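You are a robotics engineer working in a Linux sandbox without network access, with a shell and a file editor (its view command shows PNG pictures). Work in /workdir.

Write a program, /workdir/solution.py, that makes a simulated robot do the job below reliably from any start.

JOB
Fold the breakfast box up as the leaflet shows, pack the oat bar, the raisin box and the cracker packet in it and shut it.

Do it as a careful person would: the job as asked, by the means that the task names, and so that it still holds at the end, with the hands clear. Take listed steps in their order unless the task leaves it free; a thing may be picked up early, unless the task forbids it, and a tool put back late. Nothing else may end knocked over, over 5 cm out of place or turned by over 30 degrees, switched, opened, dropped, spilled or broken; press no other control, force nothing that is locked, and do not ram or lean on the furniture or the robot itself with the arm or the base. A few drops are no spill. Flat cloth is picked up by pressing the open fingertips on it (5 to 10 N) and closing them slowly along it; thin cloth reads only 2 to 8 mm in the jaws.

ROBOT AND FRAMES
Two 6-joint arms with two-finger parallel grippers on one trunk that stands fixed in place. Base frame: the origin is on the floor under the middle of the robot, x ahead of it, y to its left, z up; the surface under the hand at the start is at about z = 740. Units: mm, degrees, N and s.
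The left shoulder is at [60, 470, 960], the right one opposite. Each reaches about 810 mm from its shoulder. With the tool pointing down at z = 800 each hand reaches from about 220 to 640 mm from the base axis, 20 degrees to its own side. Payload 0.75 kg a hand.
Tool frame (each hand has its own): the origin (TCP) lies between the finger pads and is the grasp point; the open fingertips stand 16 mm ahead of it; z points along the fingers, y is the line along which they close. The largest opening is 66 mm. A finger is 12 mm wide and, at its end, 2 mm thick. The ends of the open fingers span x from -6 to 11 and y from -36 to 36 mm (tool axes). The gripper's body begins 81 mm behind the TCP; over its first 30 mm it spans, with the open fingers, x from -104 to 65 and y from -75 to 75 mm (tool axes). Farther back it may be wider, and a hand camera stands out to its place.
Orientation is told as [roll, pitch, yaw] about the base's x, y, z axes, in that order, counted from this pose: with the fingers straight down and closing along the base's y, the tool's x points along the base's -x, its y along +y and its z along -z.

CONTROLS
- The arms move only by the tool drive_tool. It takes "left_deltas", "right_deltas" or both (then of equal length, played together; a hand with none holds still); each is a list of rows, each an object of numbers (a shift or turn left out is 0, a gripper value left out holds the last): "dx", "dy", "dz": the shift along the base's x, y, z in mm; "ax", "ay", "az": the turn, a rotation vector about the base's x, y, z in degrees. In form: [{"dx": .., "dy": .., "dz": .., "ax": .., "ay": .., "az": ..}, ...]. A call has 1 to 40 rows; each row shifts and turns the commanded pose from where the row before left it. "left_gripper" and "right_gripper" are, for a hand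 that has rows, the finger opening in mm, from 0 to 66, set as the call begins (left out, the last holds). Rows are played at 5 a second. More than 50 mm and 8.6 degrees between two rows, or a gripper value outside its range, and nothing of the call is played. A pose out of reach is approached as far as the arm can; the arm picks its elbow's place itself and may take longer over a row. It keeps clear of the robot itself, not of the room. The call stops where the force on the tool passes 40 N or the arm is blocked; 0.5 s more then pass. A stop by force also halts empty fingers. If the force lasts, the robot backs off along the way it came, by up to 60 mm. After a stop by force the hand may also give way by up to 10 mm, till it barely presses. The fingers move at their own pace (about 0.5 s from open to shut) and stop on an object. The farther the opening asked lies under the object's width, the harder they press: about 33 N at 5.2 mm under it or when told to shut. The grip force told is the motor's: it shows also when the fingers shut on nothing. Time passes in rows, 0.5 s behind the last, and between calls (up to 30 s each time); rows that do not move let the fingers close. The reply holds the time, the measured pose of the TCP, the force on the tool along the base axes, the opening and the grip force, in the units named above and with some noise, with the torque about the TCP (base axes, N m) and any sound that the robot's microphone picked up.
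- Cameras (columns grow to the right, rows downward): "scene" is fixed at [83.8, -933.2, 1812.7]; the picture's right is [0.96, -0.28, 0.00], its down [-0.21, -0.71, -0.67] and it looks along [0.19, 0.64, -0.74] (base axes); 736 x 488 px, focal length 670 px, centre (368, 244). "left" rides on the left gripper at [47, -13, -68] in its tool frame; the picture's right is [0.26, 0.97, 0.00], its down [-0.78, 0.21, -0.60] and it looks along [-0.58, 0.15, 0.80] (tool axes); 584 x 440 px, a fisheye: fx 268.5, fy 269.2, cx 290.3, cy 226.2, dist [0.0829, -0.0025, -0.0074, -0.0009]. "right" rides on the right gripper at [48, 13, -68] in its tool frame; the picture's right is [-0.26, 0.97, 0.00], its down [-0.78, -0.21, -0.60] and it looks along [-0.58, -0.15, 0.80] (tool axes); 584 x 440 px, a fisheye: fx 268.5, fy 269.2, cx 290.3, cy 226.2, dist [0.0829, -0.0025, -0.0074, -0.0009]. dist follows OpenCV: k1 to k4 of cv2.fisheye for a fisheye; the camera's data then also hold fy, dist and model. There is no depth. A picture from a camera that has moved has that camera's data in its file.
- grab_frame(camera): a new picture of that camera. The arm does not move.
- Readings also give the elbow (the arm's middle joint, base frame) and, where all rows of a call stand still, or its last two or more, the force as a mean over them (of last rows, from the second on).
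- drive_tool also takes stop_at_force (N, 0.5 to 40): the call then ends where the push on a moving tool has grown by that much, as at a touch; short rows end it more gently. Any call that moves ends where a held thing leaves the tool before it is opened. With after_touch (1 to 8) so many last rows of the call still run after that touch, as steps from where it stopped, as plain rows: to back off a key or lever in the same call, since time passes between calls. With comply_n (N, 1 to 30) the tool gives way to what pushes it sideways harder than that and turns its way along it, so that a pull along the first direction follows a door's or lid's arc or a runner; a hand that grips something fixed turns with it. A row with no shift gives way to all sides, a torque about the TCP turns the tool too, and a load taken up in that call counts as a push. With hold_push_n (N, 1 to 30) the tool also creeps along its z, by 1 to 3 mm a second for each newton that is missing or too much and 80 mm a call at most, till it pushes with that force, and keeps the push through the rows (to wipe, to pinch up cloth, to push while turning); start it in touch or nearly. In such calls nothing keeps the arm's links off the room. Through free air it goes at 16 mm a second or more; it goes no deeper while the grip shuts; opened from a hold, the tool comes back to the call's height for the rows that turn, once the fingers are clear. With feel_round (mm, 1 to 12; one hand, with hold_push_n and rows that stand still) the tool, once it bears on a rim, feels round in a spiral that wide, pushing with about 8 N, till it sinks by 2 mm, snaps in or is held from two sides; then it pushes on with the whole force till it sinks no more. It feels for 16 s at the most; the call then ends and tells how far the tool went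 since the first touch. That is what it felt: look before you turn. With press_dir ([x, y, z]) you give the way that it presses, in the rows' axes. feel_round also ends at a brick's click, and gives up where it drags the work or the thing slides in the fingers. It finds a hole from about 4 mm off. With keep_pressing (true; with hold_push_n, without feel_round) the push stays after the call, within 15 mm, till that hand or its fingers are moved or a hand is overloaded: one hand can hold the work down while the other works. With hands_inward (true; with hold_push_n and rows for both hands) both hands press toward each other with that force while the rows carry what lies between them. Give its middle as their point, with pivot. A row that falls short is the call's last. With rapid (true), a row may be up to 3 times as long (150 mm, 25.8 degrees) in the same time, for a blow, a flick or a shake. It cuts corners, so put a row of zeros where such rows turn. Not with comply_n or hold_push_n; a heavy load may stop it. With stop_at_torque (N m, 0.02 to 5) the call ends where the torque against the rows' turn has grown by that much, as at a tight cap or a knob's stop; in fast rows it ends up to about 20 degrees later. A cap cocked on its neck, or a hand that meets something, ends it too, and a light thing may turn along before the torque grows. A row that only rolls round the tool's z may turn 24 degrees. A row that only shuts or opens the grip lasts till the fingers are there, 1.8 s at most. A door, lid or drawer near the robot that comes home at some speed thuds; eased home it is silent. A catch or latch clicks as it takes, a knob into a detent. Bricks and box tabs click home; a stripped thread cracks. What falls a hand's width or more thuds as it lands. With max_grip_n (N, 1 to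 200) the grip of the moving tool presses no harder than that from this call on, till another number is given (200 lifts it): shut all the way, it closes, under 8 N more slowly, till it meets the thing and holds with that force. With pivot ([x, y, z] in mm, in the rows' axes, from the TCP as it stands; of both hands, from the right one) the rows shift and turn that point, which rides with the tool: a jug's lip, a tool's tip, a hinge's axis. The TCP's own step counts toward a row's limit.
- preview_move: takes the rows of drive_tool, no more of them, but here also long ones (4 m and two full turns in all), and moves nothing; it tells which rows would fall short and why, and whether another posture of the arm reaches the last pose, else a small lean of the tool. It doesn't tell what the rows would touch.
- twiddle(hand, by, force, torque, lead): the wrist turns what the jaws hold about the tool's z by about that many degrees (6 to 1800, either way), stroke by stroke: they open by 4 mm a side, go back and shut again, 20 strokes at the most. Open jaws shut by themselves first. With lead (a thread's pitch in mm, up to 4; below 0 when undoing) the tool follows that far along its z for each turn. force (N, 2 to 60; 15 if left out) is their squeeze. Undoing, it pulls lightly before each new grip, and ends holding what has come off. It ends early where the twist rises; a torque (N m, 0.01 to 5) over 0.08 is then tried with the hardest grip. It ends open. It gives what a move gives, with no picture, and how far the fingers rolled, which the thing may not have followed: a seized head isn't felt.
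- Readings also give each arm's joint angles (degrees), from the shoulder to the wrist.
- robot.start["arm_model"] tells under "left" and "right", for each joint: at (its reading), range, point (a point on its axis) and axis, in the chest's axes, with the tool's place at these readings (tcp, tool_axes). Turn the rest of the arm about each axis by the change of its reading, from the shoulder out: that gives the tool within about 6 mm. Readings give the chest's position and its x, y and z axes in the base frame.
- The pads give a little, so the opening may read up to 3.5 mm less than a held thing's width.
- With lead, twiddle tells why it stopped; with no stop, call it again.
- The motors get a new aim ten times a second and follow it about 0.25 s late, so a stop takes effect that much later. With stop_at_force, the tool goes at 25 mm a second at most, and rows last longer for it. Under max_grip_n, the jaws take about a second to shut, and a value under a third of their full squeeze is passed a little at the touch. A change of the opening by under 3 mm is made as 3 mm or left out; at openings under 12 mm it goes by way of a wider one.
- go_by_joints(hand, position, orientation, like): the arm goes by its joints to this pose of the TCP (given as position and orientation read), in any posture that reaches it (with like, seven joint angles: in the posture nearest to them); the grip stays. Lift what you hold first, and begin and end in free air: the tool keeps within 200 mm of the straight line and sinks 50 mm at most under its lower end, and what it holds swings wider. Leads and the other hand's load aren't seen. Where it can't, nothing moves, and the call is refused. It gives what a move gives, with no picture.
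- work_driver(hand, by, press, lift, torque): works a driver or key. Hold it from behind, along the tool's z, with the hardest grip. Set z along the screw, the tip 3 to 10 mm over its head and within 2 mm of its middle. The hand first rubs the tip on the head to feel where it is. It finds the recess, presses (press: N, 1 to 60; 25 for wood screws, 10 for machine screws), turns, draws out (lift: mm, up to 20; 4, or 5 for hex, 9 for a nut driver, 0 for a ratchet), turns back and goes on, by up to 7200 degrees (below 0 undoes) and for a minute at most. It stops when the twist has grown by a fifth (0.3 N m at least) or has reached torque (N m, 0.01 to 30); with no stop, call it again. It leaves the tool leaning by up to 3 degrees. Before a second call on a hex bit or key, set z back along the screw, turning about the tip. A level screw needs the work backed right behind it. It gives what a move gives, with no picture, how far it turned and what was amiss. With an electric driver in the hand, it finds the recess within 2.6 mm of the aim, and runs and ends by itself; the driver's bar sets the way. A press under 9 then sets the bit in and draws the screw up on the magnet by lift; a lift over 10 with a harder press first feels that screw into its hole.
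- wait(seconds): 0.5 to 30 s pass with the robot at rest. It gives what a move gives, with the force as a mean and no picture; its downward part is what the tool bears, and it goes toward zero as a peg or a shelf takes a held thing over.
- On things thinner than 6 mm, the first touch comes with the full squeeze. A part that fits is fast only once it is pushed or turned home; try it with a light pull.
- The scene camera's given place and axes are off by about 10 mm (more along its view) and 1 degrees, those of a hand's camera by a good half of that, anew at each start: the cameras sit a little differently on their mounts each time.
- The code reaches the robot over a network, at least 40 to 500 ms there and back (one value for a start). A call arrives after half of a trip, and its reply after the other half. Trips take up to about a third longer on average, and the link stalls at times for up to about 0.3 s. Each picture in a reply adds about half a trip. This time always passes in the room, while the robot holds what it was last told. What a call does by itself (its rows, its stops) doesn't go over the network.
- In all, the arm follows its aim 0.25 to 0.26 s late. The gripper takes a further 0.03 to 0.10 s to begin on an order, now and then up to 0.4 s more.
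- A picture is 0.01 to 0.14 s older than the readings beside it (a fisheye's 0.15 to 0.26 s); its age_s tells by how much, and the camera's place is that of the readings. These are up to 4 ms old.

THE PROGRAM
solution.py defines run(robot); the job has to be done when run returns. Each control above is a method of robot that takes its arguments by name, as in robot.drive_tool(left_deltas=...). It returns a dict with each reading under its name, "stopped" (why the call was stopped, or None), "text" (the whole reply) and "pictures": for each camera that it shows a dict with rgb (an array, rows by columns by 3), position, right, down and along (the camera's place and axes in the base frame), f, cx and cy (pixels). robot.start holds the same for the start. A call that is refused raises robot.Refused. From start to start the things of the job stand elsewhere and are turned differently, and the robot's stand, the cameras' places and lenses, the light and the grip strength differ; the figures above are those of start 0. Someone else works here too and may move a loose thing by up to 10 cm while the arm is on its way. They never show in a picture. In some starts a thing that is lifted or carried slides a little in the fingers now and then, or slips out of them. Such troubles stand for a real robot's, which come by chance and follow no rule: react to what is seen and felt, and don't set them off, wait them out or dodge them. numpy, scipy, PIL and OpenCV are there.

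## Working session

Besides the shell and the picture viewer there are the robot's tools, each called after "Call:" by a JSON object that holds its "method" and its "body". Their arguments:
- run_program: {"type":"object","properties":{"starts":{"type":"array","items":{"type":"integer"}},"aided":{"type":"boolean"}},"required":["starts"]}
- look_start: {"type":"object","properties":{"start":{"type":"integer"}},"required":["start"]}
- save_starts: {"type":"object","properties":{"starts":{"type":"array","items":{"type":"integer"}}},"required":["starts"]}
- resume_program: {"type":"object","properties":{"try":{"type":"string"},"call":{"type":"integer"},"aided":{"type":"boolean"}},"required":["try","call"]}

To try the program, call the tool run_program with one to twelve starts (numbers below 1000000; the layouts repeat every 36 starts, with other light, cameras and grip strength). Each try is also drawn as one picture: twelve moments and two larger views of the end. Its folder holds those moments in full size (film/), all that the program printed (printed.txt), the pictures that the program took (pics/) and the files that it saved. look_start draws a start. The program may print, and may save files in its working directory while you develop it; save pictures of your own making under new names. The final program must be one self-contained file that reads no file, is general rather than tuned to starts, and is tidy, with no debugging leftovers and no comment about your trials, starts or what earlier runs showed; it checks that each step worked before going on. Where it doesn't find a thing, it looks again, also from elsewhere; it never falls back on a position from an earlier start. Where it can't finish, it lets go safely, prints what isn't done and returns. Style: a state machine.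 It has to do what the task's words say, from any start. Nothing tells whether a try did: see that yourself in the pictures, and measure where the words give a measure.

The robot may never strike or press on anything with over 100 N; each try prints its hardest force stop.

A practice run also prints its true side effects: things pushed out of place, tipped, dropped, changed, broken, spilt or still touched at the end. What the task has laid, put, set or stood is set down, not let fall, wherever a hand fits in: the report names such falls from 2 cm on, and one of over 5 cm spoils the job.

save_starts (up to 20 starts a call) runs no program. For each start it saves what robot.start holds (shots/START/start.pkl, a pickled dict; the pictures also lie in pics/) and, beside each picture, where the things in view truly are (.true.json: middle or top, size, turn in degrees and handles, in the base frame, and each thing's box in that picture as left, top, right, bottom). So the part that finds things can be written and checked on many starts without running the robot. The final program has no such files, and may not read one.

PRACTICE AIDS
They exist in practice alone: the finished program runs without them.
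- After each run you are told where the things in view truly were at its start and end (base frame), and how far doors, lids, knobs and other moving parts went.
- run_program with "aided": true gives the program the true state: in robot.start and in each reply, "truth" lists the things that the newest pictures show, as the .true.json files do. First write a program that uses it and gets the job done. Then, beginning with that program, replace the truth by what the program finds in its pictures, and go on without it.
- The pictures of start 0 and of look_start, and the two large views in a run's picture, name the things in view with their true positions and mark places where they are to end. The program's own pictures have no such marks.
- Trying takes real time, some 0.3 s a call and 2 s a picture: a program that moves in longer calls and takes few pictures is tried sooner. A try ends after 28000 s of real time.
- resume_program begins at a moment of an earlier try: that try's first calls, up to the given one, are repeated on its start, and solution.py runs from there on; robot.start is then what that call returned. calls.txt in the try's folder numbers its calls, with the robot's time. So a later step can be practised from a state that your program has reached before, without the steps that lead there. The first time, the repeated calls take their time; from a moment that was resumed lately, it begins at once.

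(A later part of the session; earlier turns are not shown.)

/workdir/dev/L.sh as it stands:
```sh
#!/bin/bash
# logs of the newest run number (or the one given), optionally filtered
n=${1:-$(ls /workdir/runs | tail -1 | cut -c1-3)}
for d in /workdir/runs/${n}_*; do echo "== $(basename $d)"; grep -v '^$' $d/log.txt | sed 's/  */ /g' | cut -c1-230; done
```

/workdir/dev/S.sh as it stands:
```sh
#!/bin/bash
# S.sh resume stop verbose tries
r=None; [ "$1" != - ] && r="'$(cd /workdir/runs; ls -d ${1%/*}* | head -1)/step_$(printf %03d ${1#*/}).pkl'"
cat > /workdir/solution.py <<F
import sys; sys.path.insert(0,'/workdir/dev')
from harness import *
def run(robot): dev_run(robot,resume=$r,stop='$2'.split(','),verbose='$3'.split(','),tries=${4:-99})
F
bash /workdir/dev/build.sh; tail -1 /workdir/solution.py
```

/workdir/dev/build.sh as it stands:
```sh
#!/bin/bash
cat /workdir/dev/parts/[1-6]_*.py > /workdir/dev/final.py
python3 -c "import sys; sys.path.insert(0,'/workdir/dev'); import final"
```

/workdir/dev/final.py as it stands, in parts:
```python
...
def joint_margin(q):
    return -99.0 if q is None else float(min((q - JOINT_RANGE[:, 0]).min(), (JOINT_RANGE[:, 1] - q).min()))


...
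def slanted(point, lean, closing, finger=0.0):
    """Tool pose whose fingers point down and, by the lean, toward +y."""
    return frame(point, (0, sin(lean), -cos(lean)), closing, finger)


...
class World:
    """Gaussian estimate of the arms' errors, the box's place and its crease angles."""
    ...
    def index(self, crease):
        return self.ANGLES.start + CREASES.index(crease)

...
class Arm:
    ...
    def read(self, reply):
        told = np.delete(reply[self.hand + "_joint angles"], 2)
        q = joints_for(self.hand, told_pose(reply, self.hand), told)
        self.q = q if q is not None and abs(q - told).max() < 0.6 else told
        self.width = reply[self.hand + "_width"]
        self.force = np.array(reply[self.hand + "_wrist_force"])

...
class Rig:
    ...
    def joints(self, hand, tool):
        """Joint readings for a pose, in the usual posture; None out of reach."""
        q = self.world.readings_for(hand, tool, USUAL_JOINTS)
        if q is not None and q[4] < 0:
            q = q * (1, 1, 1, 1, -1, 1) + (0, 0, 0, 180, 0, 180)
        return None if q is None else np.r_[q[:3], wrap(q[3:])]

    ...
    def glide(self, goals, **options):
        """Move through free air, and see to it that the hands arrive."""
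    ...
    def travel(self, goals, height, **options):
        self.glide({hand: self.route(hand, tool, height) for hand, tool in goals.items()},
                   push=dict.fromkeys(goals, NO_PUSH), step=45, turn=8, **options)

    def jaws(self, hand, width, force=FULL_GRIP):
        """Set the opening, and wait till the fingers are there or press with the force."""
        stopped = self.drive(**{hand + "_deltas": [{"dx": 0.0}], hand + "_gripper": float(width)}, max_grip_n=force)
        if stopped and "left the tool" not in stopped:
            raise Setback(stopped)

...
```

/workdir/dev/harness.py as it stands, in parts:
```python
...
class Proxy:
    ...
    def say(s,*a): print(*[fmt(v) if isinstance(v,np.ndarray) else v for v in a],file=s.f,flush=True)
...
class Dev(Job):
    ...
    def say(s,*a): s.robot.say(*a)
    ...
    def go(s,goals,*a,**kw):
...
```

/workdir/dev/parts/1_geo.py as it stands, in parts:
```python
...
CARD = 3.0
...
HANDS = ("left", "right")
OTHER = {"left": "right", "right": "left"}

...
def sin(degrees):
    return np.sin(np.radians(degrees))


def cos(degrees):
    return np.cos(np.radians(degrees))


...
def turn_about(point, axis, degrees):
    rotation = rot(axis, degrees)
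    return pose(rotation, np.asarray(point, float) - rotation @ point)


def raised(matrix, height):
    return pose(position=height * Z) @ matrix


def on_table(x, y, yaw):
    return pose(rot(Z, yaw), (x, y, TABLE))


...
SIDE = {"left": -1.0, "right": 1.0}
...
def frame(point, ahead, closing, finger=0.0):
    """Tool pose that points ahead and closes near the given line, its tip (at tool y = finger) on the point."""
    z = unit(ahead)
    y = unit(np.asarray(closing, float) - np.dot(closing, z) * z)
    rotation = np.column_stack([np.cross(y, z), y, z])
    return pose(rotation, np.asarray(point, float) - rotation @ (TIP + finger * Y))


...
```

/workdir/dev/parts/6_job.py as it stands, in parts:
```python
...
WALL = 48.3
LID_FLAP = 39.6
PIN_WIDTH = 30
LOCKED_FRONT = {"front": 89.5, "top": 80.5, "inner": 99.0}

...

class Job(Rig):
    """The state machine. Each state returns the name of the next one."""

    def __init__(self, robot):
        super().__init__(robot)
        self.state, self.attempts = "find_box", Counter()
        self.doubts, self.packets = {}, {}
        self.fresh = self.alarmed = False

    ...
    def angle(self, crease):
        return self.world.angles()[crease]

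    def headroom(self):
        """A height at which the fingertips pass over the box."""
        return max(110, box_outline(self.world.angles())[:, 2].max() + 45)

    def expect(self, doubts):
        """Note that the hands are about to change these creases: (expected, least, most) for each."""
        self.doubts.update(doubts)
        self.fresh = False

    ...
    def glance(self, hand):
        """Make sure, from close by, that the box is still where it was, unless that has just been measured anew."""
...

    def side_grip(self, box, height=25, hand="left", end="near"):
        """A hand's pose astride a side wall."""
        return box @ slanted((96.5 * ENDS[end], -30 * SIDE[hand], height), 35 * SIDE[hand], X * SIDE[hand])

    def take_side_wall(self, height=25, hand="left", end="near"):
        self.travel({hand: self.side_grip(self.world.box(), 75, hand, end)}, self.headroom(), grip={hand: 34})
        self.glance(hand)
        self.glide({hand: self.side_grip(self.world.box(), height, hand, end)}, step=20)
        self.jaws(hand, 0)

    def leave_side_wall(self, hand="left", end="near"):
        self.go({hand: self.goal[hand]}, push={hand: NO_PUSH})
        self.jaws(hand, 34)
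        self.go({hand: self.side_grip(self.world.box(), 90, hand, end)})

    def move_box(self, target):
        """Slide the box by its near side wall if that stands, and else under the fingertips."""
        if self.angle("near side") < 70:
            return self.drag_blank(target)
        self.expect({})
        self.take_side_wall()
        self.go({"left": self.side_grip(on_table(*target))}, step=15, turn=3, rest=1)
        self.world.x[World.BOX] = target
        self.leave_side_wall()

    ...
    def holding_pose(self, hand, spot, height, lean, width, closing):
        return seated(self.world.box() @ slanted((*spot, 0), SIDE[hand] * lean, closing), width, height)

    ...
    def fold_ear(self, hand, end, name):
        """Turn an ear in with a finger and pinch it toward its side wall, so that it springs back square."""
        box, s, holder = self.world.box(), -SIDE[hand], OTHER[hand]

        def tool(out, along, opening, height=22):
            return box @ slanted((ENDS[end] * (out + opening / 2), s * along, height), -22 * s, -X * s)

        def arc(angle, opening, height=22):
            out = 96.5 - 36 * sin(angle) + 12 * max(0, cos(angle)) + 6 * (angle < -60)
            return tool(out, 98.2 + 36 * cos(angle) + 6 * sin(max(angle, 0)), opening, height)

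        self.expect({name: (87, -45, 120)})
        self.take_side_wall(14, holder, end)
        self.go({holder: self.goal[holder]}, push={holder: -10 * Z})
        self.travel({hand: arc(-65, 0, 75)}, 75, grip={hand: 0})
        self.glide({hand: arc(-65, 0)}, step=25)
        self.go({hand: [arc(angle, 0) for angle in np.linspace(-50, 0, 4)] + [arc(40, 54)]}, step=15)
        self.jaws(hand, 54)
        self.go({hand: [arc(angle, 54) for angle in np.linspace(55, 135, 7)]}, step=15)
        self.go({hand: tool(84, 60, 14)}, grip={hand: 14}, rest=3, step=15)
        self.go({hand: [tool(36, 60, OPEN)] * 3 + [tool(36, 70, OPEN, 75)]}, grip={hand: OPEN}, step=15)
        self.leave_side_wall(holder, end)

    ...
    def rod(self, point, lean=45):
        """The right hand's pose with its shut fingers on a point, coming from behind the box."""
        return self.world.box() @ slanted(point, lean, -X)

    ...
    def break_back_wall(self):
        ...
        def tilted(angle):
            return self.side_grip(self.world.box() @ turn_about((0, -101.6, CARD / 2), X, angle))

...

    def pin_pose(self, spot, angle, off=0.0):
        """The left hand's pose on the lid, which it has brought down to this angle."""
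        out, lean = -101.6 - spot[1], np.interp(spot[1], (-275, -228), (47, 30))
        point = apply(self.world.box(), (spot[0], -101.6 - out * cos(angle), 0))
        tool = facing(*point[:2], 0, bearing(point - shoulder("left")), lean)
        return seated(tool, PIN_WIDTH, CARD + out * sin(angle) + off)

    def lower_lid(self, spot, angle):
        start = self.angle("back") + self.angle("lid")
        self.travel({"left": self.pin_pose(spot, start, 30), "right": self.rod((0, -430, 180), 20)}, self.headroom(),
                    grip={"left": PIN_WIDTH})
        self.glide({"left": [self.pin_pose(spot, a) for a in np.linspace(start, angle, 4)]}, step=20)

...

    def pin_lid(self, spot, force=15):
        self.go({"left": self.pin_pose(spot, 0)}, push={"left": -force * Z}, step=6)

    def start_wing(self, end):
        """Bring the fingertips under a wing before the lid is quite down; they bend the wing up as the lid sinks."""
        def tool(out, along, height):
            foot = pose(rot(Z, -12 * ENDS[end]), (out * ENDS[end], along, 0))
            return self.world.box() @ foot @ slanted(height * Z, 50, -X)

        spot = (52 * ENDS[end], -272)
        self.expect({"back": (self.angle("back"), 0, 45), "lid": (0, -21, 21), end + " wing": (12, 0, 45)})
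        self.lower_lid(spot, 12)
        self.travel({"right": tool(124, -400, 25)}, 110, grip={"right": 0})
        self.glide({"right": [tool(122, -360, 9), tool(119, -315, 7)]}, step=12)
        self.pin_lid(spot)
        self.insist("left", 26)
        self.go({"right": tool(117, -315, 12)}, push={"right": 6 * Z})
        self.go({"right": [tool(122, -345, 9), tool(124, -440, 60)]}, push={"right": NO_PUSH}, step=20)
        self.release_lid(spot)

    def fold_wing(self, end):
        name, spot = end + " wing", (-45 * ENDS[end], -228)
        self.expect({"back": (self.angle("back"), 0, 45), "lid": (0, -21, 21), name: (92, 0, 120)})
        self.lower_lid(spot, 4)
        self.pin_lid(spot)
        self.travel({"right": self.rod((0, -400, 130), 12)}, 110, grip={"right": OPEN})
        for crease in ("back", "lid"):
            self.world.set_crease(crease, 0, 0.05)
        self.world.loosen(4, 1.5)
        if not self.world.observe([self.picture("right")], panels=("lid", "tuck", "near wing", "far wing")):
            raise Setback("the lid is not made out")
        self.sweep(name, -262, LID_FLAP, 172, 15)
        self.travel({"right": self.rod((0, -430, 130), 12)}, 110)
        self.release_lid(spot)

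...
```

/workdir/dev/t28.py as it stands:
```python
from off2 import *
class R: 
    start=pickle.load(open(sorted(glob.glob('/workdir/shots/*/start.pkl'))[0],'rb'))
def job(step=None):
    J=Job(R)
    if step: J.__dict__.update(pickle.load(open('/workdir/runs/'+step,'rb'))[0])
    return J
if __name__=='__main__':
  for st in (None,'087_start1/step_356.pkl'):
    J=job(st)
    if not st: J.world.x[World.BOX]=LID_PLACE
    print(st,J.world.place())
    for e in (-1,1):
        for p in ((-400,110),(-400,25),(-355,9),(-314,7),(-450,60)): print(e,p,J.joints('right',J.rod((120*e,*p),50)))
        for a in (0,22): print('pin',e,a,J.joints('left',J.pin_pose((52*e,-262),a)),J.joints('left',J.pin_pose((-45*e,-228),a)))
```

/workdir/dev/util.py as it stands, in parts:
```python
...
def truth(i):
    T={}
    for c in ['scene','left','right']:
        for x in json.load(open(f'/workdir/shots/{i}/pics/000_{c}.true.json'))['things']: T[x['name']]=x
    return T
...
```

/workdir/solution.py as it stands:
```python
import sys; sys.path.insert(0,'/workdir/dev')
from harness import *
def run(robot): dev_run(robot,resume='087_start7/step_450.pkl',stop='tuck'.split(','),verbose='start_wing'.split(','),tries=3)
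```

View /workdir/runs/091_start7/film.png

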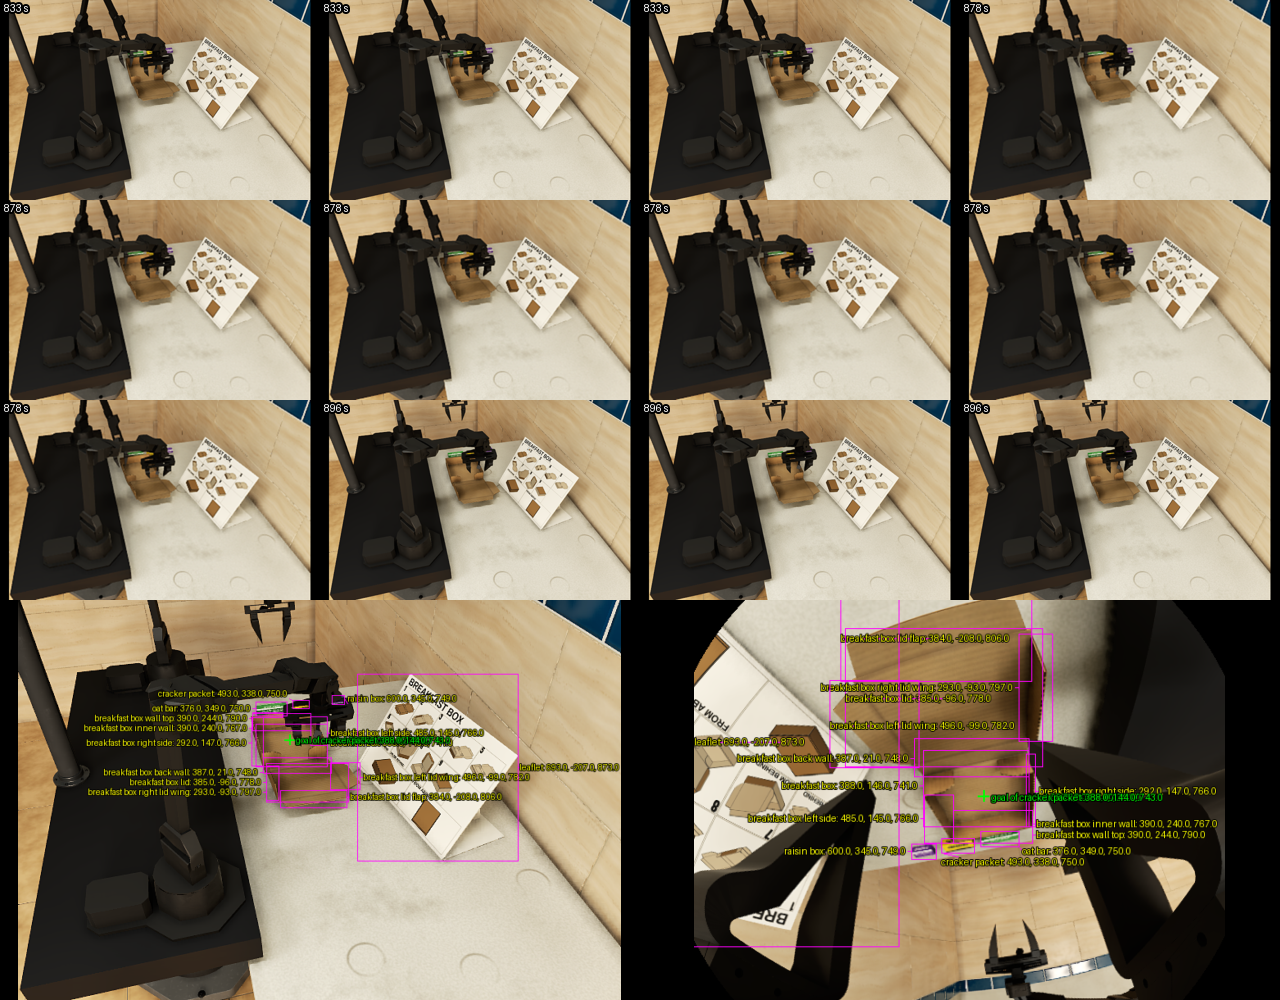

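```bash
cd /workdir; cp dev/parts/6_job.py dev/job_rod.py; python3 - <<'P'
import re
p='dev/parts/6_job.py'; s=open(p).read()
old=s[s.index('    def pin_pose'):s.index('    def lower_lid')]
new='''    def pin_pose(self, spot, angle, off=0.0):
        """The left hand's pose on the lid, which it has brought down to this angle."""
        out = -101.6 - spot[1]
        return self.holding_pose("left", (spot[0], -101.6 - out * cos(angle)), CARD + out * sin(angle) + off, 30, 40, X)

'''
s=s.replace(old,new).replace('PIN_WIDTH = 30\n','').replace('PIN_WIDTH','40')
old=s[s.index('    def start_wing'):s.index('    def fold_wing')]
new='''    def start_wing(self, end):
        """Hold a wing down and tilt the box up from it; the wing then stands off the table."""
        s, other = ENDS[end], OTHER[end]

        def tool(angle, off=0.0):
            point = (102 * s, -101.6 - 180 * cos(angle), CARD + 2 + 180 * sin(angle) + off)
            return self.world.box() @ frame(point, (-0.2 * s, 0.35, -0.92), -X)

        def tilted(angle):
            return self.side_grip(self.world.box() @ turn_about((97 * s, 0, 0), Y * s, angle), end=other)

        start = self.angle("back") + self.angle("lid")
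        self.expect({"back": (self.angle("back"), 0, 45), "lid": (0, -21, 21), end + " wing": (15, 0, 45)})
        self.take_side_wall(end=other)
        self.travel({"right": tool(start, 30)}, self.headroom(), grip={"right": 0})
        self.glide({"right": [tool(angle) for angle in np.linspace(start, 3, 4)]}, step=20)
        self.go({"right": tool(0)}, push={"right": -19 * Z}, step=6)
        self.go({"left": [tilted(angle) for angle in np.r_[np.linspace(3, 44, 12), np.linspace(44, 20, 5)]]})
        self.go({"right": [tool(8), tool(16), tool(24, 60)]}, push={"right": NO_PUSH}, step=20)
        self.go({"left": [tilted(angle) for angle in np.linspace(15, 0, 4)]})
        self.leave_side_wall(end=other)

'''
s=s.replace(old,new)
s=s.replace('''    def pin_lid(self, spot, force=15):
        self.go({"left": self.pin_pose(spot, 0)}, push={"left": -force * Z}, step=6)''','''    def pin_lid(self, spot):
        self.go({"left": self.pin_pose(spot, 0)}, push={"left": -15 * Z}, step=6)''')
open(p,'w').write(s)
p='dev/parts/1_geo.py'; s=open(p).read()
s=s.replace('OTHER = {"left": "right", "right": "left"}','OTHER = {"left": "right", "right": "left", "near": "far", "far": "near"}')
open(p,'w').write(s)
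P
bash dev/S.sh 087_start7/450 tuck start_wing 3; cd dev; python3 - <<'P'
from t28 import *
for st in ('087_start1/step_356.pkl','087_start7/step_450.pkl'):
    J=job(st)
    for end,s in ENDS.items():
        for a in (0,24): print(st,end,'r',J.joints('right',J.world.box() @ frame((102*s,-101.6-180*cos(a),5+180*sin(a)+2*a), (-0.2 * s, 0.35, -0.92), -X)).round())
        for a in (0,22,44): print('   l',a,J.joints('left',J.side_grip(J.world.box() @ turn_about((97 * s, 0, 0), Y * s, a), end=OTHER[end])).round())
P
```

```text
def run(robot): dev_run(robot,resume='087_start7/step_450.pkl',stop='tuck'.split(','),verbose='start_wing'.split(','),tries=3)
087_start1/step_356.pkl near r [ 56.  24. 129.  14.   5. -49.]
087_start1/step_356.pkl near r [ 58.   6. 122.   1.  28. -34.]
   l 0 [21. 40. 94. 54. 43. 70.]
   l 22 [ 26.  22. 115.  75.  23.  43.]
   l 44 [ 35.   6. 135. 153.  16. -39.]
087_start1/step_356.pkl far r [ 29.  52.  69.  26.  62. -79.]
087_start1/step_356.pkl far r [ 31.  43.  61.  24.  77. -70.]
   l 0 [ 35.  22. 136.  93.  27.  39.]
   l 22 [ 27.  20. 118.  55.  55.  85.]
   l 44 [ 21.  31.  93.  51.  86. 105.]
087_start7/step_450.pkl near r [ 55.  24. 127.  20.   7. -51.]
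087_start7/step_450.pkl near r [ 56.   7. 121.   3.  30. -32.]
   l 0 [22. 40. 94. 51. 42. 79.]
   l 22 [ 27.  22. 115.  71.  21.  52.]
   l 44 [ 36.   6. 134. 152.  14. -33.]
087_start7/step_450.pkl far r [ 28.  54.  65.  27.  66. -74.]
087_start7/step_450.pkl far r [ 30.  45.  57.  25.  80. -66.]
   l 0 [ 36.  22. 136.  89.  26.  47.]
   l 22 [ 28.  20. 118.  52.  54.  94.]
   l 44 [ 22.  31.  93.  48.  84. 114.]
```

Call:
{"method": "resume_program", "body": {"try": "runs/087_start7", "call": 450, "aided": true}}

```text
start 7: the program ran to its end; ended at 924 s after 54 calls; force stops 0; side effects: none; picture: runs/092_start7/film.png
truly, at the start (base frame, mm): breakfast box middle [345.0, -253.0, 741.0], turned -167.0 degrees; oat bar middle [371.0, 179.0, 750.0], turned 144.0 degrees; breakfast box inside top [345.0, -254.0, 743.0], turned -167.0 degrees; raisin box middle [502.0, 145.0, 749.0], turned 68.0 degrees; cracker packet middle [398.0, 76.0, 750.0], turned -170.0 degrees; breakfast box front wall middle [316.0, -130.0, 741.0], turned to -0.0 degrees (shut 90.0, open 0.0); breakfast box wall top middle [310.0, -104.0, 741.0], turned to -0.0 degrees (shut 90.0, open 0.0); breakfast box inner wall middle [304.0, -77.0, 741.0], turned to 0.0 degrees (shut 90.0, open 0.0); breakfast box right front ear middle [199.0, -156.0, 741.0], turned to -0.0 degrees (shut 90.0, open 0.0); breakfast box left front ear middle [433.0, -101.0, 741.0], turned to -0.0 degrees (shut 90.0, open 0.0); breakfast box right side middle [227.0, -280.0, 741.0], turned to 0.0 degrees (shut 90.0, open 0.0); breakfast box left side middle [462.0, -226.0, 741.0], turned to 0.0 degrees (shut 90.0, open 0.0); breakfast box back wall middle [373.0, -375.0, 741.0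], turned to -0.0 degrees (shut 90.0, open 0.0); breakfast box right back ear middle [255.0, -402.0, 741.0], turned to 0.0 degrees (shut 90.0, open 0.0); breakfast box left back ear middle [490.0, -348.0, 741.0], turned to 0.0 degrees (shut 90.0, open 0.0); leaflet middle [692.0, -207.0, 873.0], turned -79.0 degrees
truly, at the end (base frame, mm): breakfast box middle [392.0, 143.0, 741.0], turned 177.0 degrees; oat bar middle [376.0, 349.0, 750.0], turned 179.0 degrees; breakfast box inside top [392.0, 141.0, 743.0], turned 177.0 degrees; raisin box middle [600.0, 345.0, 749.0], turned 179.0 degrees; cracker packet middle [493.0, 338.0, 750.0], turned 180.0 degrees; breakfast box wall top middle [398.0, 241.0, 790.0], turned to 80.0 degrees (shut 90.0, open 0.0); breakfast box front wall middle [398.0, 245.0, 766.0], turned to 89.5 degrees (shut 90.0, open 0.0); breakfast box inner wall middle [397.0, 238.0, 767.0], turned to 99.0 degrees (shut 90.0, open 0.0); breakfast box lid flap middle [372.0, -219.0, 742.0], turned to 0.8 degrees (shut 90.0, open 0.0); breakfast box left lid wing middle [468.0, -111.0, 760.0], turned to 96.5 degrees (shut 90.0, open 0.0); breakfast box lid middle [379.0, -103.0, 742.0], turned to -0.5 degrees (shut 90.0, open 0.0); breakfast box right lid wing middle [286.0, -101.0, 761.0], turned to 87.4 degrees (shut 90.0, open 0.0); breakfast box right side middle [296.0, 148.0, 766.0], turned to 90.4 degrees (shut 90.0, open 0.0); breakfast box left side middle [489.0, 138.0, 766.0], turned to 89.8 degrees (shut 90.0, open 0.0); breakfast box back wall middle [385.0, 18.0, 742.0], turned to 0.4 degrees (shut 90.0, open 0.0); breakfast box left back ear middle [456.0, 40.0, 766.0], turned to 87.9 degrees (shut 90.0, open 0.0)
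truly, parts that move: breakfast box front wall turns from 90 (shut) to 0 (open) degrees: -0 at the start, -0 to 89.5 on the way, 89.5 at the end; breakfast box wall top turns from 90 (shut) to 0 (open) degrees: -0 at the start, -0 to 80 on the way, 80 at the end; breakfast box inner wall turns from 90 (shut) to 0 (open) degrees: 0 at the start, 0 to 99.1 on the way, 99 at the end; breakfast box right front ear turns from 90 (shut) to 0 (open) degrees: -0 at the start, -0 to 89.6 on the way, 89.6 at the end; breakfast box left front ear turns from 90 (shut) to 0 (open) degrees: -0 at the start, -0 to -0 on the way, -0 at the end; breakfast box right side turns from 90 (shut) to 0 (open) degrees: 0 at the start, 0 to 90.6 on the way, 90.4 at the end; breakfast box left side turns from 90 (shut) to 0 (open) degrees: 0 at the start, 0 to 89.9 on the way, 89.8 at the end; breakfast box back wall turns from 90 (shut) to 0 (open) degrees: -0 at the start, -0 to 19.4 on the way, 0.4 at the end
```

```bash
cd /workdir; bash dev/L.sh
```

```text
== 092_start7
WINGS 450
 survey 453 t841 [385 149 -0.0] err [-2.6 4.9 1.0] 290/306
 > start_wing far
 start_wing:14 458 r [104 -273 93] e [1.7 -0.5 2.2] F [1, 1, 3] w0 back=19.4 lid=-1.7 fw=0.6 387.0 144.0
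 start_wing:15 459 r [103 -280 17.6] e [1.4 1.0 3.1] F [2, 1, 2] w0 back=7.0 lid=-3.4 fw=0.6 387.0 144.0
 start_wing:16 460 r [100 -284 2.3] e [-2.2 -2.1 -2.7] F [-2, -1, 22] w0 back=0.0 lid=-0.0 fw=0.0 387.0 143.0
 start_wing:17 461 l [-74 34 88] e [2.1 3.6 -1.8] F [7, -1, -6] w2 back=0.8 lid=-0.4 fw=19.5 397.0 144.0
 start_wing:18 462 r [103 -266 136] e [1.4 -0.3 -2.5] F [1, 1, -5] w0 back=0.8 lid=-0.8 fw=17.5 395.0 142.0
 start_wing:19 463 l [-97 31 23] e [-0.7 0.6 -1.5] F [2, 0, 3] w2 back=1.7 lid=-1.6 fw=17.5 388.0 141.0
WINGS 466
 survey 469 t876 [386 147 0.2] err [-2.4 6.3 1.2] 289/304 back 2/1.8 lid -2/-1.6 fw 15/17.5
 > fold_wing far
 > sweep far wing
WINGS 501
 survey 504 t923 [390 148 -2.3] err [-1.8 5.0 0.7] 272/292 fw 99/96.5
END 504 t 923.5
```

```bash
cd /workdir; python3 - <<'P'
p='dev/parts/6_job.py'; s=open(p).read()
s=s.replace('''        self.go({"left": [tilted(angle) for angle in np.r_[np.linspace(3, 44, 12), np.linspace(44, 20, 5)]]})
''','''        for part in np.split(np.r_[np.linspace(3, 44, 12), np.linspace(44, 20, 6)],6): self.go({"left": [tilted(angle) for angle in part]}); self.say(self.robot.truth["breakfast box"]["tilt"], self.robot.truth["breakfast box"]["centre"])
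''')
open(p,'w').write(s)
P
bash dev/S.sh 087_start7/450 tuck start_wing 1
```

```text
def run(robot): dev_run(robot,resume='087_start7/step_450.pkl',stop='tuck'.split(','),verbose='start_wing'.split(','),tries=1)
```

Call:
{"method": "resume_program", "body": {"try": "runs/087_start7", "call": 450, "aided": true}}

```text
start 7: the program ran to its end; ended at 847 s after 7 calls; force stops 0; side effects: none; picture: runs/093_start7/film.png
truly, at the start (base frame, mm): breakfast box middle [345.0, -253.0, 741.0], turned -167.0 degrees; oat bar middle [371.0, 179.0, 750.0], turned 144.0 degrees; breakfast box inside top [345.0, -254.0, 743.0], turned -167.0 degrees; raisin box middle [502.0, 145.0, 749.0], turned 68.0 degrees; cracker packet middle [398.0, 76.0, 750.0], turned -170.0 degrees; breakfast box front wall middle [316.0, -130.0, 741.0], turned to -0.0 degrees (shut 90.0, open 0.0); breakfast box wall top middle [310.0, -104.0, 741.0], turned to -0.0 degrees (shut 90.0, open 0.0); breakfast box inner wall middle [304.0, -77.0, 741.0], turned to 0.0 degrees (shut 90.0, open 0.0); breakfast box right front ear middle [199.0, -156.0, 741.0], turned to -0.0 degrees (shut 90.0, open 0.0); breakfast box left front ear middle [433.0, -101.0, 741.0], turned to -0.0 degrees (shut 90.0, open 0.0); breakfast box right side middle [227.0, -280.0, 741.0], turned to 0.0 degrees (shut 90.0, open 0.0); breakfast box left side middle [462.0, -226.0, 741.0], turned to 0.0 degrees (shut 90.0, open 0.0); breakfast box back wall middle [373.0, -375.0, 741.0], turned to -0.0 degrees (shut 90.0, open 0.0); breakfast box right back ear middle [255.0, -402.0, 741.0], turned to 0.0 degrees (shut 90.0, open 0.0); breakfast box left back ear middle [490.0, -348.0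, 741.0], turned to 0.0 degrees (shut 90.0, open 0.0); leaflet middle [692.0, -207.0, 873.0], turned -79.0 degrees
truly, at the end (base frame, mm): breakfast box middle [388.0, 144.0, 741.0], turned 179.0 degrees; oat bar middle [376.0, 349.0, 750.0], turned 179.0 degrees; breakfast box inside top [388.0, 142.0, 743.0], turned 179.0 degrees; raisin box middle [600.0, 345.0, 749.0], turned 179.0 degrees; cracker packet middle [493.0, 338.0, 750.0], turned 180.0 degrees; breakfast box lid flap middle [383.0, -206.0, 822.0], turned to 0.9 degrees (shut 90.0, open 0.0); breakfast box wall top middle [390.0, 242.0, 790.0], turned to 79.9 degrees (shut 90.0, open 0.0); breakfast box lid middle [385.0, -95.0, 787.0], turned to -1.7 degrees (shut 90.0, open 0.0); breakfast box right lid wing middle [292.0, -91.0, 806.0], turned to 87.5 degrees (shut 90.0, open 0.0); breakfast box front wall middle [390.0, 245.0, 766.0], turned to 89.5 degrees (shut 90.0, open 0.0); breakfast box inner wall middle [390.0, 238.0, 767.0], turned to 99.1 degrees (shut 90.0, open 0.0); breakfast box left lid wing middle [496.0, -100.0, 788.0], turned to 0.6 degrees (shut 90.0, open 0.0); breakfast box left side middle [485.0, 142.0, 766.0], turned to 89.9 degrees (shut 90.0, open 0.0); breakfast box right side middle [292.0, 145.0, 766.0], turned to 90.5 degrees (shut 90.0, open 0.0); breakfast box back wall middle [386.0, 19.0, 750.0], turned to 19.4 degrees (shut 90.0, open 0.0); leaflet middle [693.0, -207.0, 873.0], turned -79.0 degrees
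truly, parts that move: breakfast box front wall turns from 90 (shut) to 0 (open) degrees: -0 at the start, -0 to 89.5 on the way, 89.5 at the end; breakfast box wall top turns from 90 (shut) to 0 (open) degrees: -0 at the start, -0 to 79.9 on the way, 79.9 at the end; breakfast box inner wall turns from 90 (shut) to 0 (open) degrees: 0 at the start, 0 to 99.1 on the way, 99.1 at the end; breakfast box right front ear turns from 90 (shut) to 0 (open) degrees: -0 at the start, -0 to 89.6 on the way, 89.6 at the end; breakfast box left front ear turns from 90 (shut) to 0 (open) degrees: -0 at the start, -0 to -0 on the way, -0 at the end; breakfast box right side turns from 90 (shut) to 0 (open) degrees: 0 at the start, 0 to 90.5 on the way, 90.5 at the end; breakfast box left side turns from 90 (shut) to 0 (open) degrees: 0 at the start, 0 to 89.9 on the way, 89.9 at the end; breakfast box back wall turns from 90 (shut) to 0 (open) degrees: -0 at the start, -0 to 19.4 on the way, 19.4 at the end
Gave up (far wing: 1 tries). Not done: the lid's wings, the lid's flap, packing, shutting the lid.
```

```bash
cd /workdir; bash dev/L.sh
```

```text
== 093_start7
WINGS 450
 survey 453 t841 [385 149 -0.0] err [-2.6 4.9 1.0] 290/306
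 > let_go
PRINT Gave up (far wing: 1 tries). Not done: the lid's wings, the lid's flap, packing, shutting the lid.
END 457 t 846.9
```

```bash
cd /workdir; bash dev/S.sh 087_start7/450 tuck start_wing 2
```

```text
def run(robot): dev_run(robot,resume='087_start7/step_450.pkl',stop='tuck'.split(','),verbose='start_wing'.split(','),tries=2)
```

Call:
{"method": "resume_program", "body": {"try": "runs/087_start7", "call": 450, "aided": true}}

```text
start 7: the program ran to its end; ended at 885 s after 28 calls; force stops 0; side effects: none; picture: runs/094_start7/film.png
truly, at the start (base frame, mm): breakfast box middle [345.0, -253.0, 741.0], turned -167.0 degrees; oat bar middle [371.0, 179.0, 750.0], turned 144.0 degrees; breakfast box inside top [345.0, -254.0, 743.0], turned -167.0 degrees; raisin box middle [502.0, 145.0, 749.0], turned 68.0 degrees; cracker packet middle [398.0, 76.0, 750.0], turned -170.0 degrees; breakfast box front wall middle [316.0, -130.0, 741.0], turned to -0.0 degrees (shut 90.0, open 0.0); breakfast box wall top middle [310.0, -104.0, 741.0], turned to -0.0 degrees (shut 90.0, open 0.0); breakfast box inner wall middle [304.0, -77.0, 741.0], turned to 0.0 degrees (shut 90.0, open 0.0); breakfast box right front ear middle [199.0, -156.0, 741.0], turned to -0.0 degrees (shut 90.0, open 0.0); breakfast box left front ear middle [433.0, -101.0, 741.0], turned to -0.0 degrees (shut 90.0, open 0.0); breakfast box right side middle [227.0, -280.0, 741.0], turned to 0.0 degrees (shut 90.0, open 0.0); breakfast box left side middle [462.0, -226.0, 741.0], turned to 0.0 degrees (shut 90.0, open 0.0); breakfast box back wall middle [373.0, -375.0, 741.0], turned to -0.0 degrees (shut 90.0, open 0.0); breakfast box right back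 ear middle [255.0, -402.0, 741.0], turned to 0.0 degrees (shut 90.0, open 0.0); breakfast box left back ear middle [490.0, -348.0, 741.0], turned to 0.0 degrees (shut 90.0, open 0.0); leaflet middle [692.0, -207.0, 873.0], turned -79.0 degrees
truly, at the end (base frame, mm): breakfast box middle [388.0, 142.0, 741.0], turned 179.0 degrees; oat bar middle [376.0, 349.0, 750.0], turned 179.0 degrees; breakfast box inside top [388.0, 141.0, 743.0], turned 179.0 degrees; raisin box middle [600.0, 345.0, 749.0], turned 179.0 degrees; cracker packet middle [493.0, 338.0, 750.0], turned 180.0 degrees; breakfast box wall top middle [390.0, 241.0, 790.0], turned to 80.0 degrees (shut 90.0, open 0.0); breakfast box lid flap middle [382.0, -220.0, 745.0], turned to 0.9 degrees (shut 90.0, open 0.0); breakfast box front wall middle [390.0, 244.0, 766.0], turned to 89.5 degrees (shut 90.0, open 0.0); breakfast box inner wall middle [389.0, 237.0, 767.0], turned to 99.1 degrees (shut 90.0, open 0.0); breakfast box right lid wing middle [291.0, -106.0, 763.0], turned to 87.4 degrees (shut 90.0, open 0.0); breakfast box lid middle [384.0, -104.0, 744.0], turned to -1.7 degrees (shut 90.0, open 0.0); breakfast box left lid wing middle [494.0, -109.0, 750.0], turned to 18.5 degrees (shut 90.0, open 0.0); breakfast box left side middle [485.0, 141.0, 766.0], turned to 89.8 degrees (shut 90.0, open 0.0); breakfast box right side middle [292.0, 144.0, 766.0], turned to 90.4 degrees (shut 90.0, open 0.0); breakfast box back wall middle [386.0, 17.0, 742.0], turned to 2.1 degrees (shut 90.0, open 0.0); leaflet middle [693.0, -207.0, 873.0], turned -79.0 degrees
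truly, parts that move: breakfast box front wall turns from 90 (shut) to 0 (open) degrees: -0 at the start, -0 to 89.5 on the way, 89.5 at the end; breakfast box wall top turns from 90 (shut) to 0 (open) degrees: -0 at the start, -0 to 80 on the way, 80 at the end; breakfast box inner wall turns from 90 (shut) to 0 (open) degrees: 0 at the start, 0 to 99.1 on the way, 99.1 at the end; breakfast box right front ear turns from 90 (shut) to 0 (open) degrees: -0 at the start, -0 to 89.6 on the way, 89.6 at the end; breakfast box left front ear turns from 90 (shut) to 0 (open) degrees: -0 at the start, -0 to -0 on the way, -0 at the end; breakfast box right side turns from 90 (shut) to 0 (open) degrees: 0 at the start, 0 to 91.2 on the way, 90.4 at the end; breakfast box left side turns from 90 (shut) to 0 (open) degrees: 0 at the start, 0 to 89.9 on the way, 89.8 at the end; breakfast box back wall turns from 90 (shut) to 0 (open) degrees: -0 at the start, -0 to 19.4 on the way, 2.1 at the end
Gave up (far wing: 2 tries). Not done: the lid's wings, the lid's flap, packing, shutting the lid.
```

```bash
cd /workdir; bash dev/L.sh
```

```text
== 094_start7
WINGS 450
 survey 453 t841 [385 149 -0.0] err [-2.6 4.9 1.0] 290/306
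 > start_wing far
 start_wing:14 458 r [103 -273 93] e [1.3 -0.1 1.9] F [1, 1, 4] w0 back=19.4 lid=-1.7 fw=0.6 387.0 143.0
 start_wing:15 459 r [104 -280 18.0] e [1.5 1.2 3.5] F [1, 1, 4] w0 back=7.0 lid=-3.4 fw=0.6 387.0 143.0
 start_wing:16 460 r [100 -284 2.4] e [-2.4 -2.7 -2.6] F [-7, -4, 22] w0 back=-0.0 lid=-0.0 fw=0.0 387.0 143.0
 start_wing:17 461 l [-90 32 56] e [-1.6 1.5 -3.2] F [-2, 1, -7] w2 back=0.2 lid=-0.0 fw=9.8 389.0 143.0
10 [389.0, 143.0, 759.0]
 start_wing:17 462 l [-76 32 91] e [-2.2 1.6 -3.6] F [-8, 5, 1] w2 back=0.1 lid=-0.1 fw=20.6 395.0 143.0
21 [395.0, 143.0, 777.0]
 start_wing:17 463 l [-55 32 122] e [-3.2 1.4 -3.4] F [-9, 5, 1] w2 back=0.2 lid=-0.1 fw=31.4 404.0 143.0
32 [404.0, 143.0, 794.0]
 start_wing:17 464 l [-28 31 150] e [-3.3 1.1 -2.4] F [-9, 4, 1] w2 back=0.4 lid=-0.2 fw=42.5 416.0 143.0
43 [416.0, 143.0, 809.0]
 start_wing:17 465 l [-48 33 127] e [0.3 2.6 -2.9] F [8, -3, -6] w2 back=0.8 lid=-0.7 fw=33.3 408.0 144.0
34 [408.0, 144.0, 796.0]
 start_wing:17 466 l [-75 33 88] e [1.7 2.7 -1.3] F [8, -2, -5] w2 back=0.8 lid=-0.4 fw=19.8 397.0 144.0
20 [397.0, 144.0, 776.0]
 start_wing:18 467 r [104 -268 134] e [1.8 -1.7 -3.9] F [2, 1, -5] w0 back=0.8 lid=-0.7 fw=18.6 395.0 142.0
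 start_wing:19 468 l [-97 31 24] e [-0.8 0.5 -0.6] F [1, -1, 2] w2 back=1.9 lid=-1.6 fw=18.5 387.0 141.0
WINGS 471
 survey 474 t879 [386 148 -0.0] err [-2.4 6.2 1.0] 280/300 back 2/2.1 lid -2/-1.7 fw 15/18.5
 > let_go
PRINT Gave up (far wing: 2 tries). Not done: the lid's wings, the lid's flap, packing, shutting the lid.
END 478 t 884.8
```

```bash
cd /workdir; python3 - <<'P'
p='dev/parts/6_job.py'; s=open(p).read()
old=s[s.index('    def start_wing'):s.index('    def fold_wing')]
new='''    def start_wing(self, end):
        """Tip the box till its lid lies flat, hold a wing down and roll the box up from it."""
        s, other, tip = ENDS[end], OTHER[end], self.angle("back") + 2

        def tool(height):
            return self.world.box() @ frame((103 * s, -280, height), (-0.2 * s, 0.35, -0.92), -X)

        def held(pitch, roll):
            box = self.world.box() @ turn_about((94 * s, 0, 0), Y * s, roll)
            return self.side_grip(box @ turn_about(BACK_CREASE, X, pitch), end=other)

        self.expect({"back": (self.angle("back"), 0, 45), "lid": (0, -21, 21), end + " wing": (15, 0, 45)})
        self.take_side_wall(end=other)
        self.go({"left": [held(pitch, 0) for pitch in np.linspace(0, tip, 7)]})
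        self.travel({"right": tool(40)}, 110, grip={"right": 0})
        self.glide({"right": tool(16)}, step=15)
        self.go({"right": tool(5)}, push={"right": -19 * Z}, step=6)
        self.go({"left": [held(tip, roll) for roll in np.r_[np.linspace(3, 44, 12), np.linspace(44, 20, 5)]]})
        self.go({"right": [tool(40), self.rod((0, -430, 180), 20)]}, push={"right": NO_PUSH}, step=30)
        self.go({"left": [held(tip * share, 20 * share) for share in np.linspace(0.85, 0, 7)]})
        self.leave_side_wall(end=other)

'''
s=s.replace(old,new)
s=s.replace('turn_about((0, -101.6, CARD / 2), X, angle)','turn_about(BACK_CREASE, X, angle)').replace('LID_FLAP = 39.6\n','LID_FLAP = 39.6\nBACK_CREASE = (0, -101.6, CARD / 2)\n')
open(p,'w').write(s)
P
bash dev/S.sh 087_start1/356 pack start_wing; cd dev; python3 - <<'P'
from t28 import *
for st in ('087_start1/step_356.pkl',):
    J=job(st)
    for end,s in ENDS.items():
        for a in (5,40,110): print(st,end,'r',J.joints('right',J.world.box() @ frame((102*s,-280,a), (-0.2 * s, 0.35, -0.92), -X)).round())
        for p in (16,30):
          for a in (0,22,44): print('   l',p,a,J.joints('left',J.side_grip(J.world.box() @ turn_about((97 * s, 0, 0), Y * s, a)@turn_about(BACK_CREASE,X,p), end=OTHER[end])).round())
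P
```

```text
def run(robot): dev_run(robot,resume='087_start1/step_356.pkl',stop='pack'.split(','),verbose='start_wing'.split(','),tries=99)
087_start1/step_356.pkl near r [ 56.  24. 129.  13.   5. -47.]
087_start1/step_356.pkl near r [ 56.  17. 129.   5.  11. -40.]
087_start1/step_356.pkl near r [ 57.   6. 126.   2.  25. -36.]
   l 16 0 [ 28.  37.  86.  26.  49. 102.]
   l 16 22 [ 36.  16. 110.  11.  25. 113.]
   l 16 44 [  51.    1.  129.  -71.   19. -163.]
   l 30 0 [ 35.  40.  72.   8.  64. 120.]
   l 30 22 [ 45.  18.  98. -13.  44. 141.]
   l 30 44 [  62.    4.  118.  -52.   44. -175.]
087_start1/step_356.pkl far r [ 29.  52.  68.  26.  63. -79.]
087_start1/step_356.pkl far r [ 29.  48.  68.  25.  66. -77.]
087_start1/step_356.pkl far r [ 29.  42.  65.  24.  74. -73.]
   l 16 0 [ 45.  14. 126.  33.  28. 107.]
   l 16 22 [ 33.  20. 103.  34.  67. 109.]
   l 16 44 [ 26.  39.  69.  40. 101. 118.]
   l 30 0 [ 52.  16. 112.   8.  46. 136.]
   l 30 22 [ 40.  26.  85.  21.  82. 123.]
   l 30 44 [ 31.  53.  37.  34. 122. 129.]
```

```bash
cd /workdir/dev; python3 - <<'P'
from t28 import *
Js=[job(st) for st in ('087_start1/step_356.pkl','087_start7/step_450.pkl','087_start8/step_444.pkl')]
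for end,s in ENDS.items():
  for lean in (20,35,45,52):
   for al in (-30,0,30,60):
    for sense in (-1,1):
     m=[];w=[];e=[]
     for J in Js:
      for p,a in [(0,0)]+[(p,a) for p in (16,22,30) for a in (0,10,20,30,40)]:
        q=J.joints('left',J.world.box() @ turn_about((94 * s, 0, 0), Y * s, a)@turn_about(BACK_CREASE,X,p)@slanted((-96.5*s,al,25),-lean,sense*X))
        m.append(joint_margin(q)); w.append(abs(q[4]) if q is not None else 0); e.append(q[2] if q is not None else 0)
     if min(m)>8: print(end,lean,al,sense,'margin %.0f wrist %.0f elbow %.0f'%(min(m),min(w),min(e)))
J=Js[0]
for ah in ((0.2,0.35,-.92),(0.2,0.15,-.92),(0.25,0.0,-.92),(0.3,0.1,-.92),(0.2,0.6,-.8),(0.3,0.7,-.7)):
  print(ah,[J.joints('right',J.world.box() @ frame((-102,-280,a), ah, -X)).round() for a in (5,40,110)])
P
```

```text
near 20 0 1 margin 15 wrist 38 elbow 47
near 20 30 1 margin 21 wrist 36 elbow 55
near 20 60 1 margin 26 wrist 35 elbow 62
near 35 -30 1 margin 20 wrist 18 elbow 58
near 35 0 1 margin 25 wrist 17 elbow 65
near 35 30 1 margin 29 wrist 15 elbow 70
near 35 60 1 margin 31 wrist 13 elbow 75
near 45 -30 1 margin 25 wrist 4 elbow 68
near 45 0 1 margin 27 wrist 2 elbow 74
near 45 30 1 margin 28 wrist 0 elbow 78
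near 45 60 1 margin 14 wrist 1 elbow 82
near 52 -30 1 margin 18 wrist 3 elbow 74
near 52 0 1 margin 12 wrist 2 elbow 79
far 35 -30 -1 margin 12 wrist 22 elbow 44
far 35 -30 1 margin 11 wrist 22 elbow 41
far 35 0 -1 margin 12 wrist 24 elbow 48
far 35 0 1 margin 11 wrist 24 elbow 45
far 35 30 -1 margin 10 wrist 26 elbow 50
far 35 30 1 margin 9 wrist 26 elbow 48
far 35 60 -1 margin 8 wrist 27 elbow 51
far 45 -30 -1 margin 24 wrist 21 elbow 59
far 45 -30 1 margin 22 wrist 21 elbow 57
far 45 0 -1 margin 22 wrist 22 elbow 61
far 45 0 1 margin 19 wrist 22 elbow 59
far 45 30 -1 margin 20 wrist 24 elbow 62
far 45 30 1 margin 15 wrist 24 elbow 60
far 45 60 -1 margin 17 wrist 26 elbow 62
far 45 60 1 margin 13 wrist 26 elbow 60
far 52 -30 -1 margin 30 wrist 21 elbow 67
far 52 -30 1 margin 12 wrist 21 elbow 65
far 52 0 -1 margin 29 wrist 23 elbow 69
far 52 0 1 margin 9 wrist 23 elbow 67
far 52 30 -1 margin 26 wrist 25 elbow 69
far 52 60 -1 margin 23 wrist 27 elbow 69
(0.2, 0.35, -0.92) [array([ 56.,  24., 129.,  13.,   5., -47.]), array([ 56.,  17., 129.,   5.,  11., -40.]), array([ 57.,   6., 126.,   2.,  25., -36.])]
(0.2, 0.15, -0.92) [array([ 60.,  26., 121., -18.,  21., -15.]), array([ 60.,  20., 121., -15.,  27., -19.]), array([ 60.,  11., 118., -11.,  39., -24.])]
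(0.25, 0.0, -0.92) [array([ 64.,  29., 115., -26.,  33.,  -7.]), array([ 64.,  23., 115., -23.,  38., -11.]), array([ 64.,  14., 112., -19.,  49., -17.])]
(0.3, 0.1, -0.92) [array([ 64.,  26., 121., -36.,  24.,   4.]), array([ 64.,  21., 120., -30.,  29.,  -3.]), array([ 64.,  11., 118., -22.,  41., -12.])]
(0.2, 0.6, -0.8) [array([ 50.,  26., 137., 145.,  22., 177.]), array([  50.,   18.,  138.,  133.,   17., -169.]), array([  50.,    4.,  136.,   75.,   13., -110.])]
(0.3, 0.7, -0.7) [array([ 51.,  29., 142., 162.,  39., 164.]), array([ 51.,  21., 143., 159.,  32., 168.]), array([  51.,    5.,  143.,  142.,   18., -173.])]
```

```bash
cd /workdir; python3 - <<'P'
p='dev/parts/6_job.py'; s=open(p).read()
old=s[s.index('    def side_grip'):s.index('    def move_box')]
new='''    def take_wall(self, hand, grip):
        tool = self.world.box() @ grip
        self.travel({hand: raised(tool, 55)}, self.headroom(), grip={hand: 34})
        self.glance(hand)
        self.glide({hand: tool}, step=20)
        self.jaws(hand, 0)

    def leave_wall(self, hand):
        self.go({hand: self.goal[hand]}, push={hand: NO_PUSH})
        self.jaws(hand, 34)
        self.go({hand: raised(self.goal[hand], 70)})

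'''
s=s.replace(old,new)
s=s.replace('''        self.take_side_wall()
        self.go({"left": self.side_grip(on_table(*target))}, step=15, turn=3, rest=1)
        self.world.x[World.BOX] = target
        self.leave_side_wall()''','''        self.take_wall("left", wall_grip())
        self.go({"left": on_table(*target) @ wall_grip()}, step=15, turn=3, rest=1)
        self.world.x[World.BOX] = target
        self.leave_wall("left")''')
s=s.replace('self.take_side_wall(14, holder, end)','self.take_wall(holder, wall_grip(holder, end, 14))').replace('self.leave_side_wall(holder, end)','self.leave_wall(holder)')
s=s.replace('return self.side_grip(self.world.box() @ turn_about(BACK_CREASE, X, angle))','return self.world.box() @ turn_about(BACK_CREASE, X, angle) @ wall_grip()')
s=s.replace('self.take_side_wall()','self.take_wall("left", wall_grip())').replace('self.leave_side_wall()','self.leave_wall("left")')
old=s[s.index('    def start_wing'):s.index('    def fold_wing')]
new='''    def start_wing(self, end):
        """Tip the box till its lid lies flat, hold a wing down and roll the box up from it."""
        s, tip = ENDS[end], self.angle("back") + 2
        ahead, lean = {"near": ((0.25, 0.08, -0.92), 32), "far": ((-0.2, 0.35, -0.92), 45)}[end]
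        grip = slanted((-96.5 * s, 0, 25), -lean, X)

        def tool(height):
            return self.world.box() @ frame((103 * s, -280, height), ahead, -X)

        def held(pitch, roll):
            return self.world.box() @ turn_about((94 * s, 0, 0), Y * s, roll) @ turn_about(BACK_CREASE, X, pitch) @ grip

        self.expect({"back": (self.angle("back"), 0, 45), "lid": (0, -21, 21), end + " wing": (15, 0, 45)})
        self.take_wall("left", grip)
        self.go({"left": [held(pitch, 0) for pitch in np.linspace(0, tip, 7)]})
        self.travel({"right": tool(40)}, 110, grip={"right": 0})
        self.glide({"right": tool(16)}, step=15)
        self.go({"right": tool(5)}, push={"right": -19 * Z}, step=6)
        self.go({"left": [held(tip, roll) for roll in np.r_[np.linspace(3, 42, 12), np.linspace(42, 20, 5)]]})
        self.go({"right": [tool(40), tool(140)]}, push={"right": NO_PUSH}, step=30)
        self.go({"left": [held(tip * share, 20 * share) for share in np.linspace(0.85, 0, 7)]})
        self.leave_wall("left")

'''
s=s.replace(old,new)
s=s.replace('''class Job(Rig):''','''def wall_grip(hand="left", end="near", height=25):
    """A hand's pose astride a side wall, in the box frame."""
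    return slanted((96.5 * ENDS[end], -30 * SIDE[hand], height), 35 * SIDE[hand], X * SIDE[hand])


class Job(Rig):''')
open(p,'w').write(s)
p='dev/parts/1_geo.py'; s=open(p).read()
s=s.replace(', "near": "far", "far": "near"}','}')
open(p,'w').write(s)
P
grep -n "side_grip\|side_wall(" dev/parts/6_job.py; bash dev/S.sh 087_start1/356 pack start_wing
```

```text
def run(robot): dev_run(robot,resume='087_start1/step_356.pkl',stop='pack'.split(','),verbose='start_wing'.split(','),tries=99)
```

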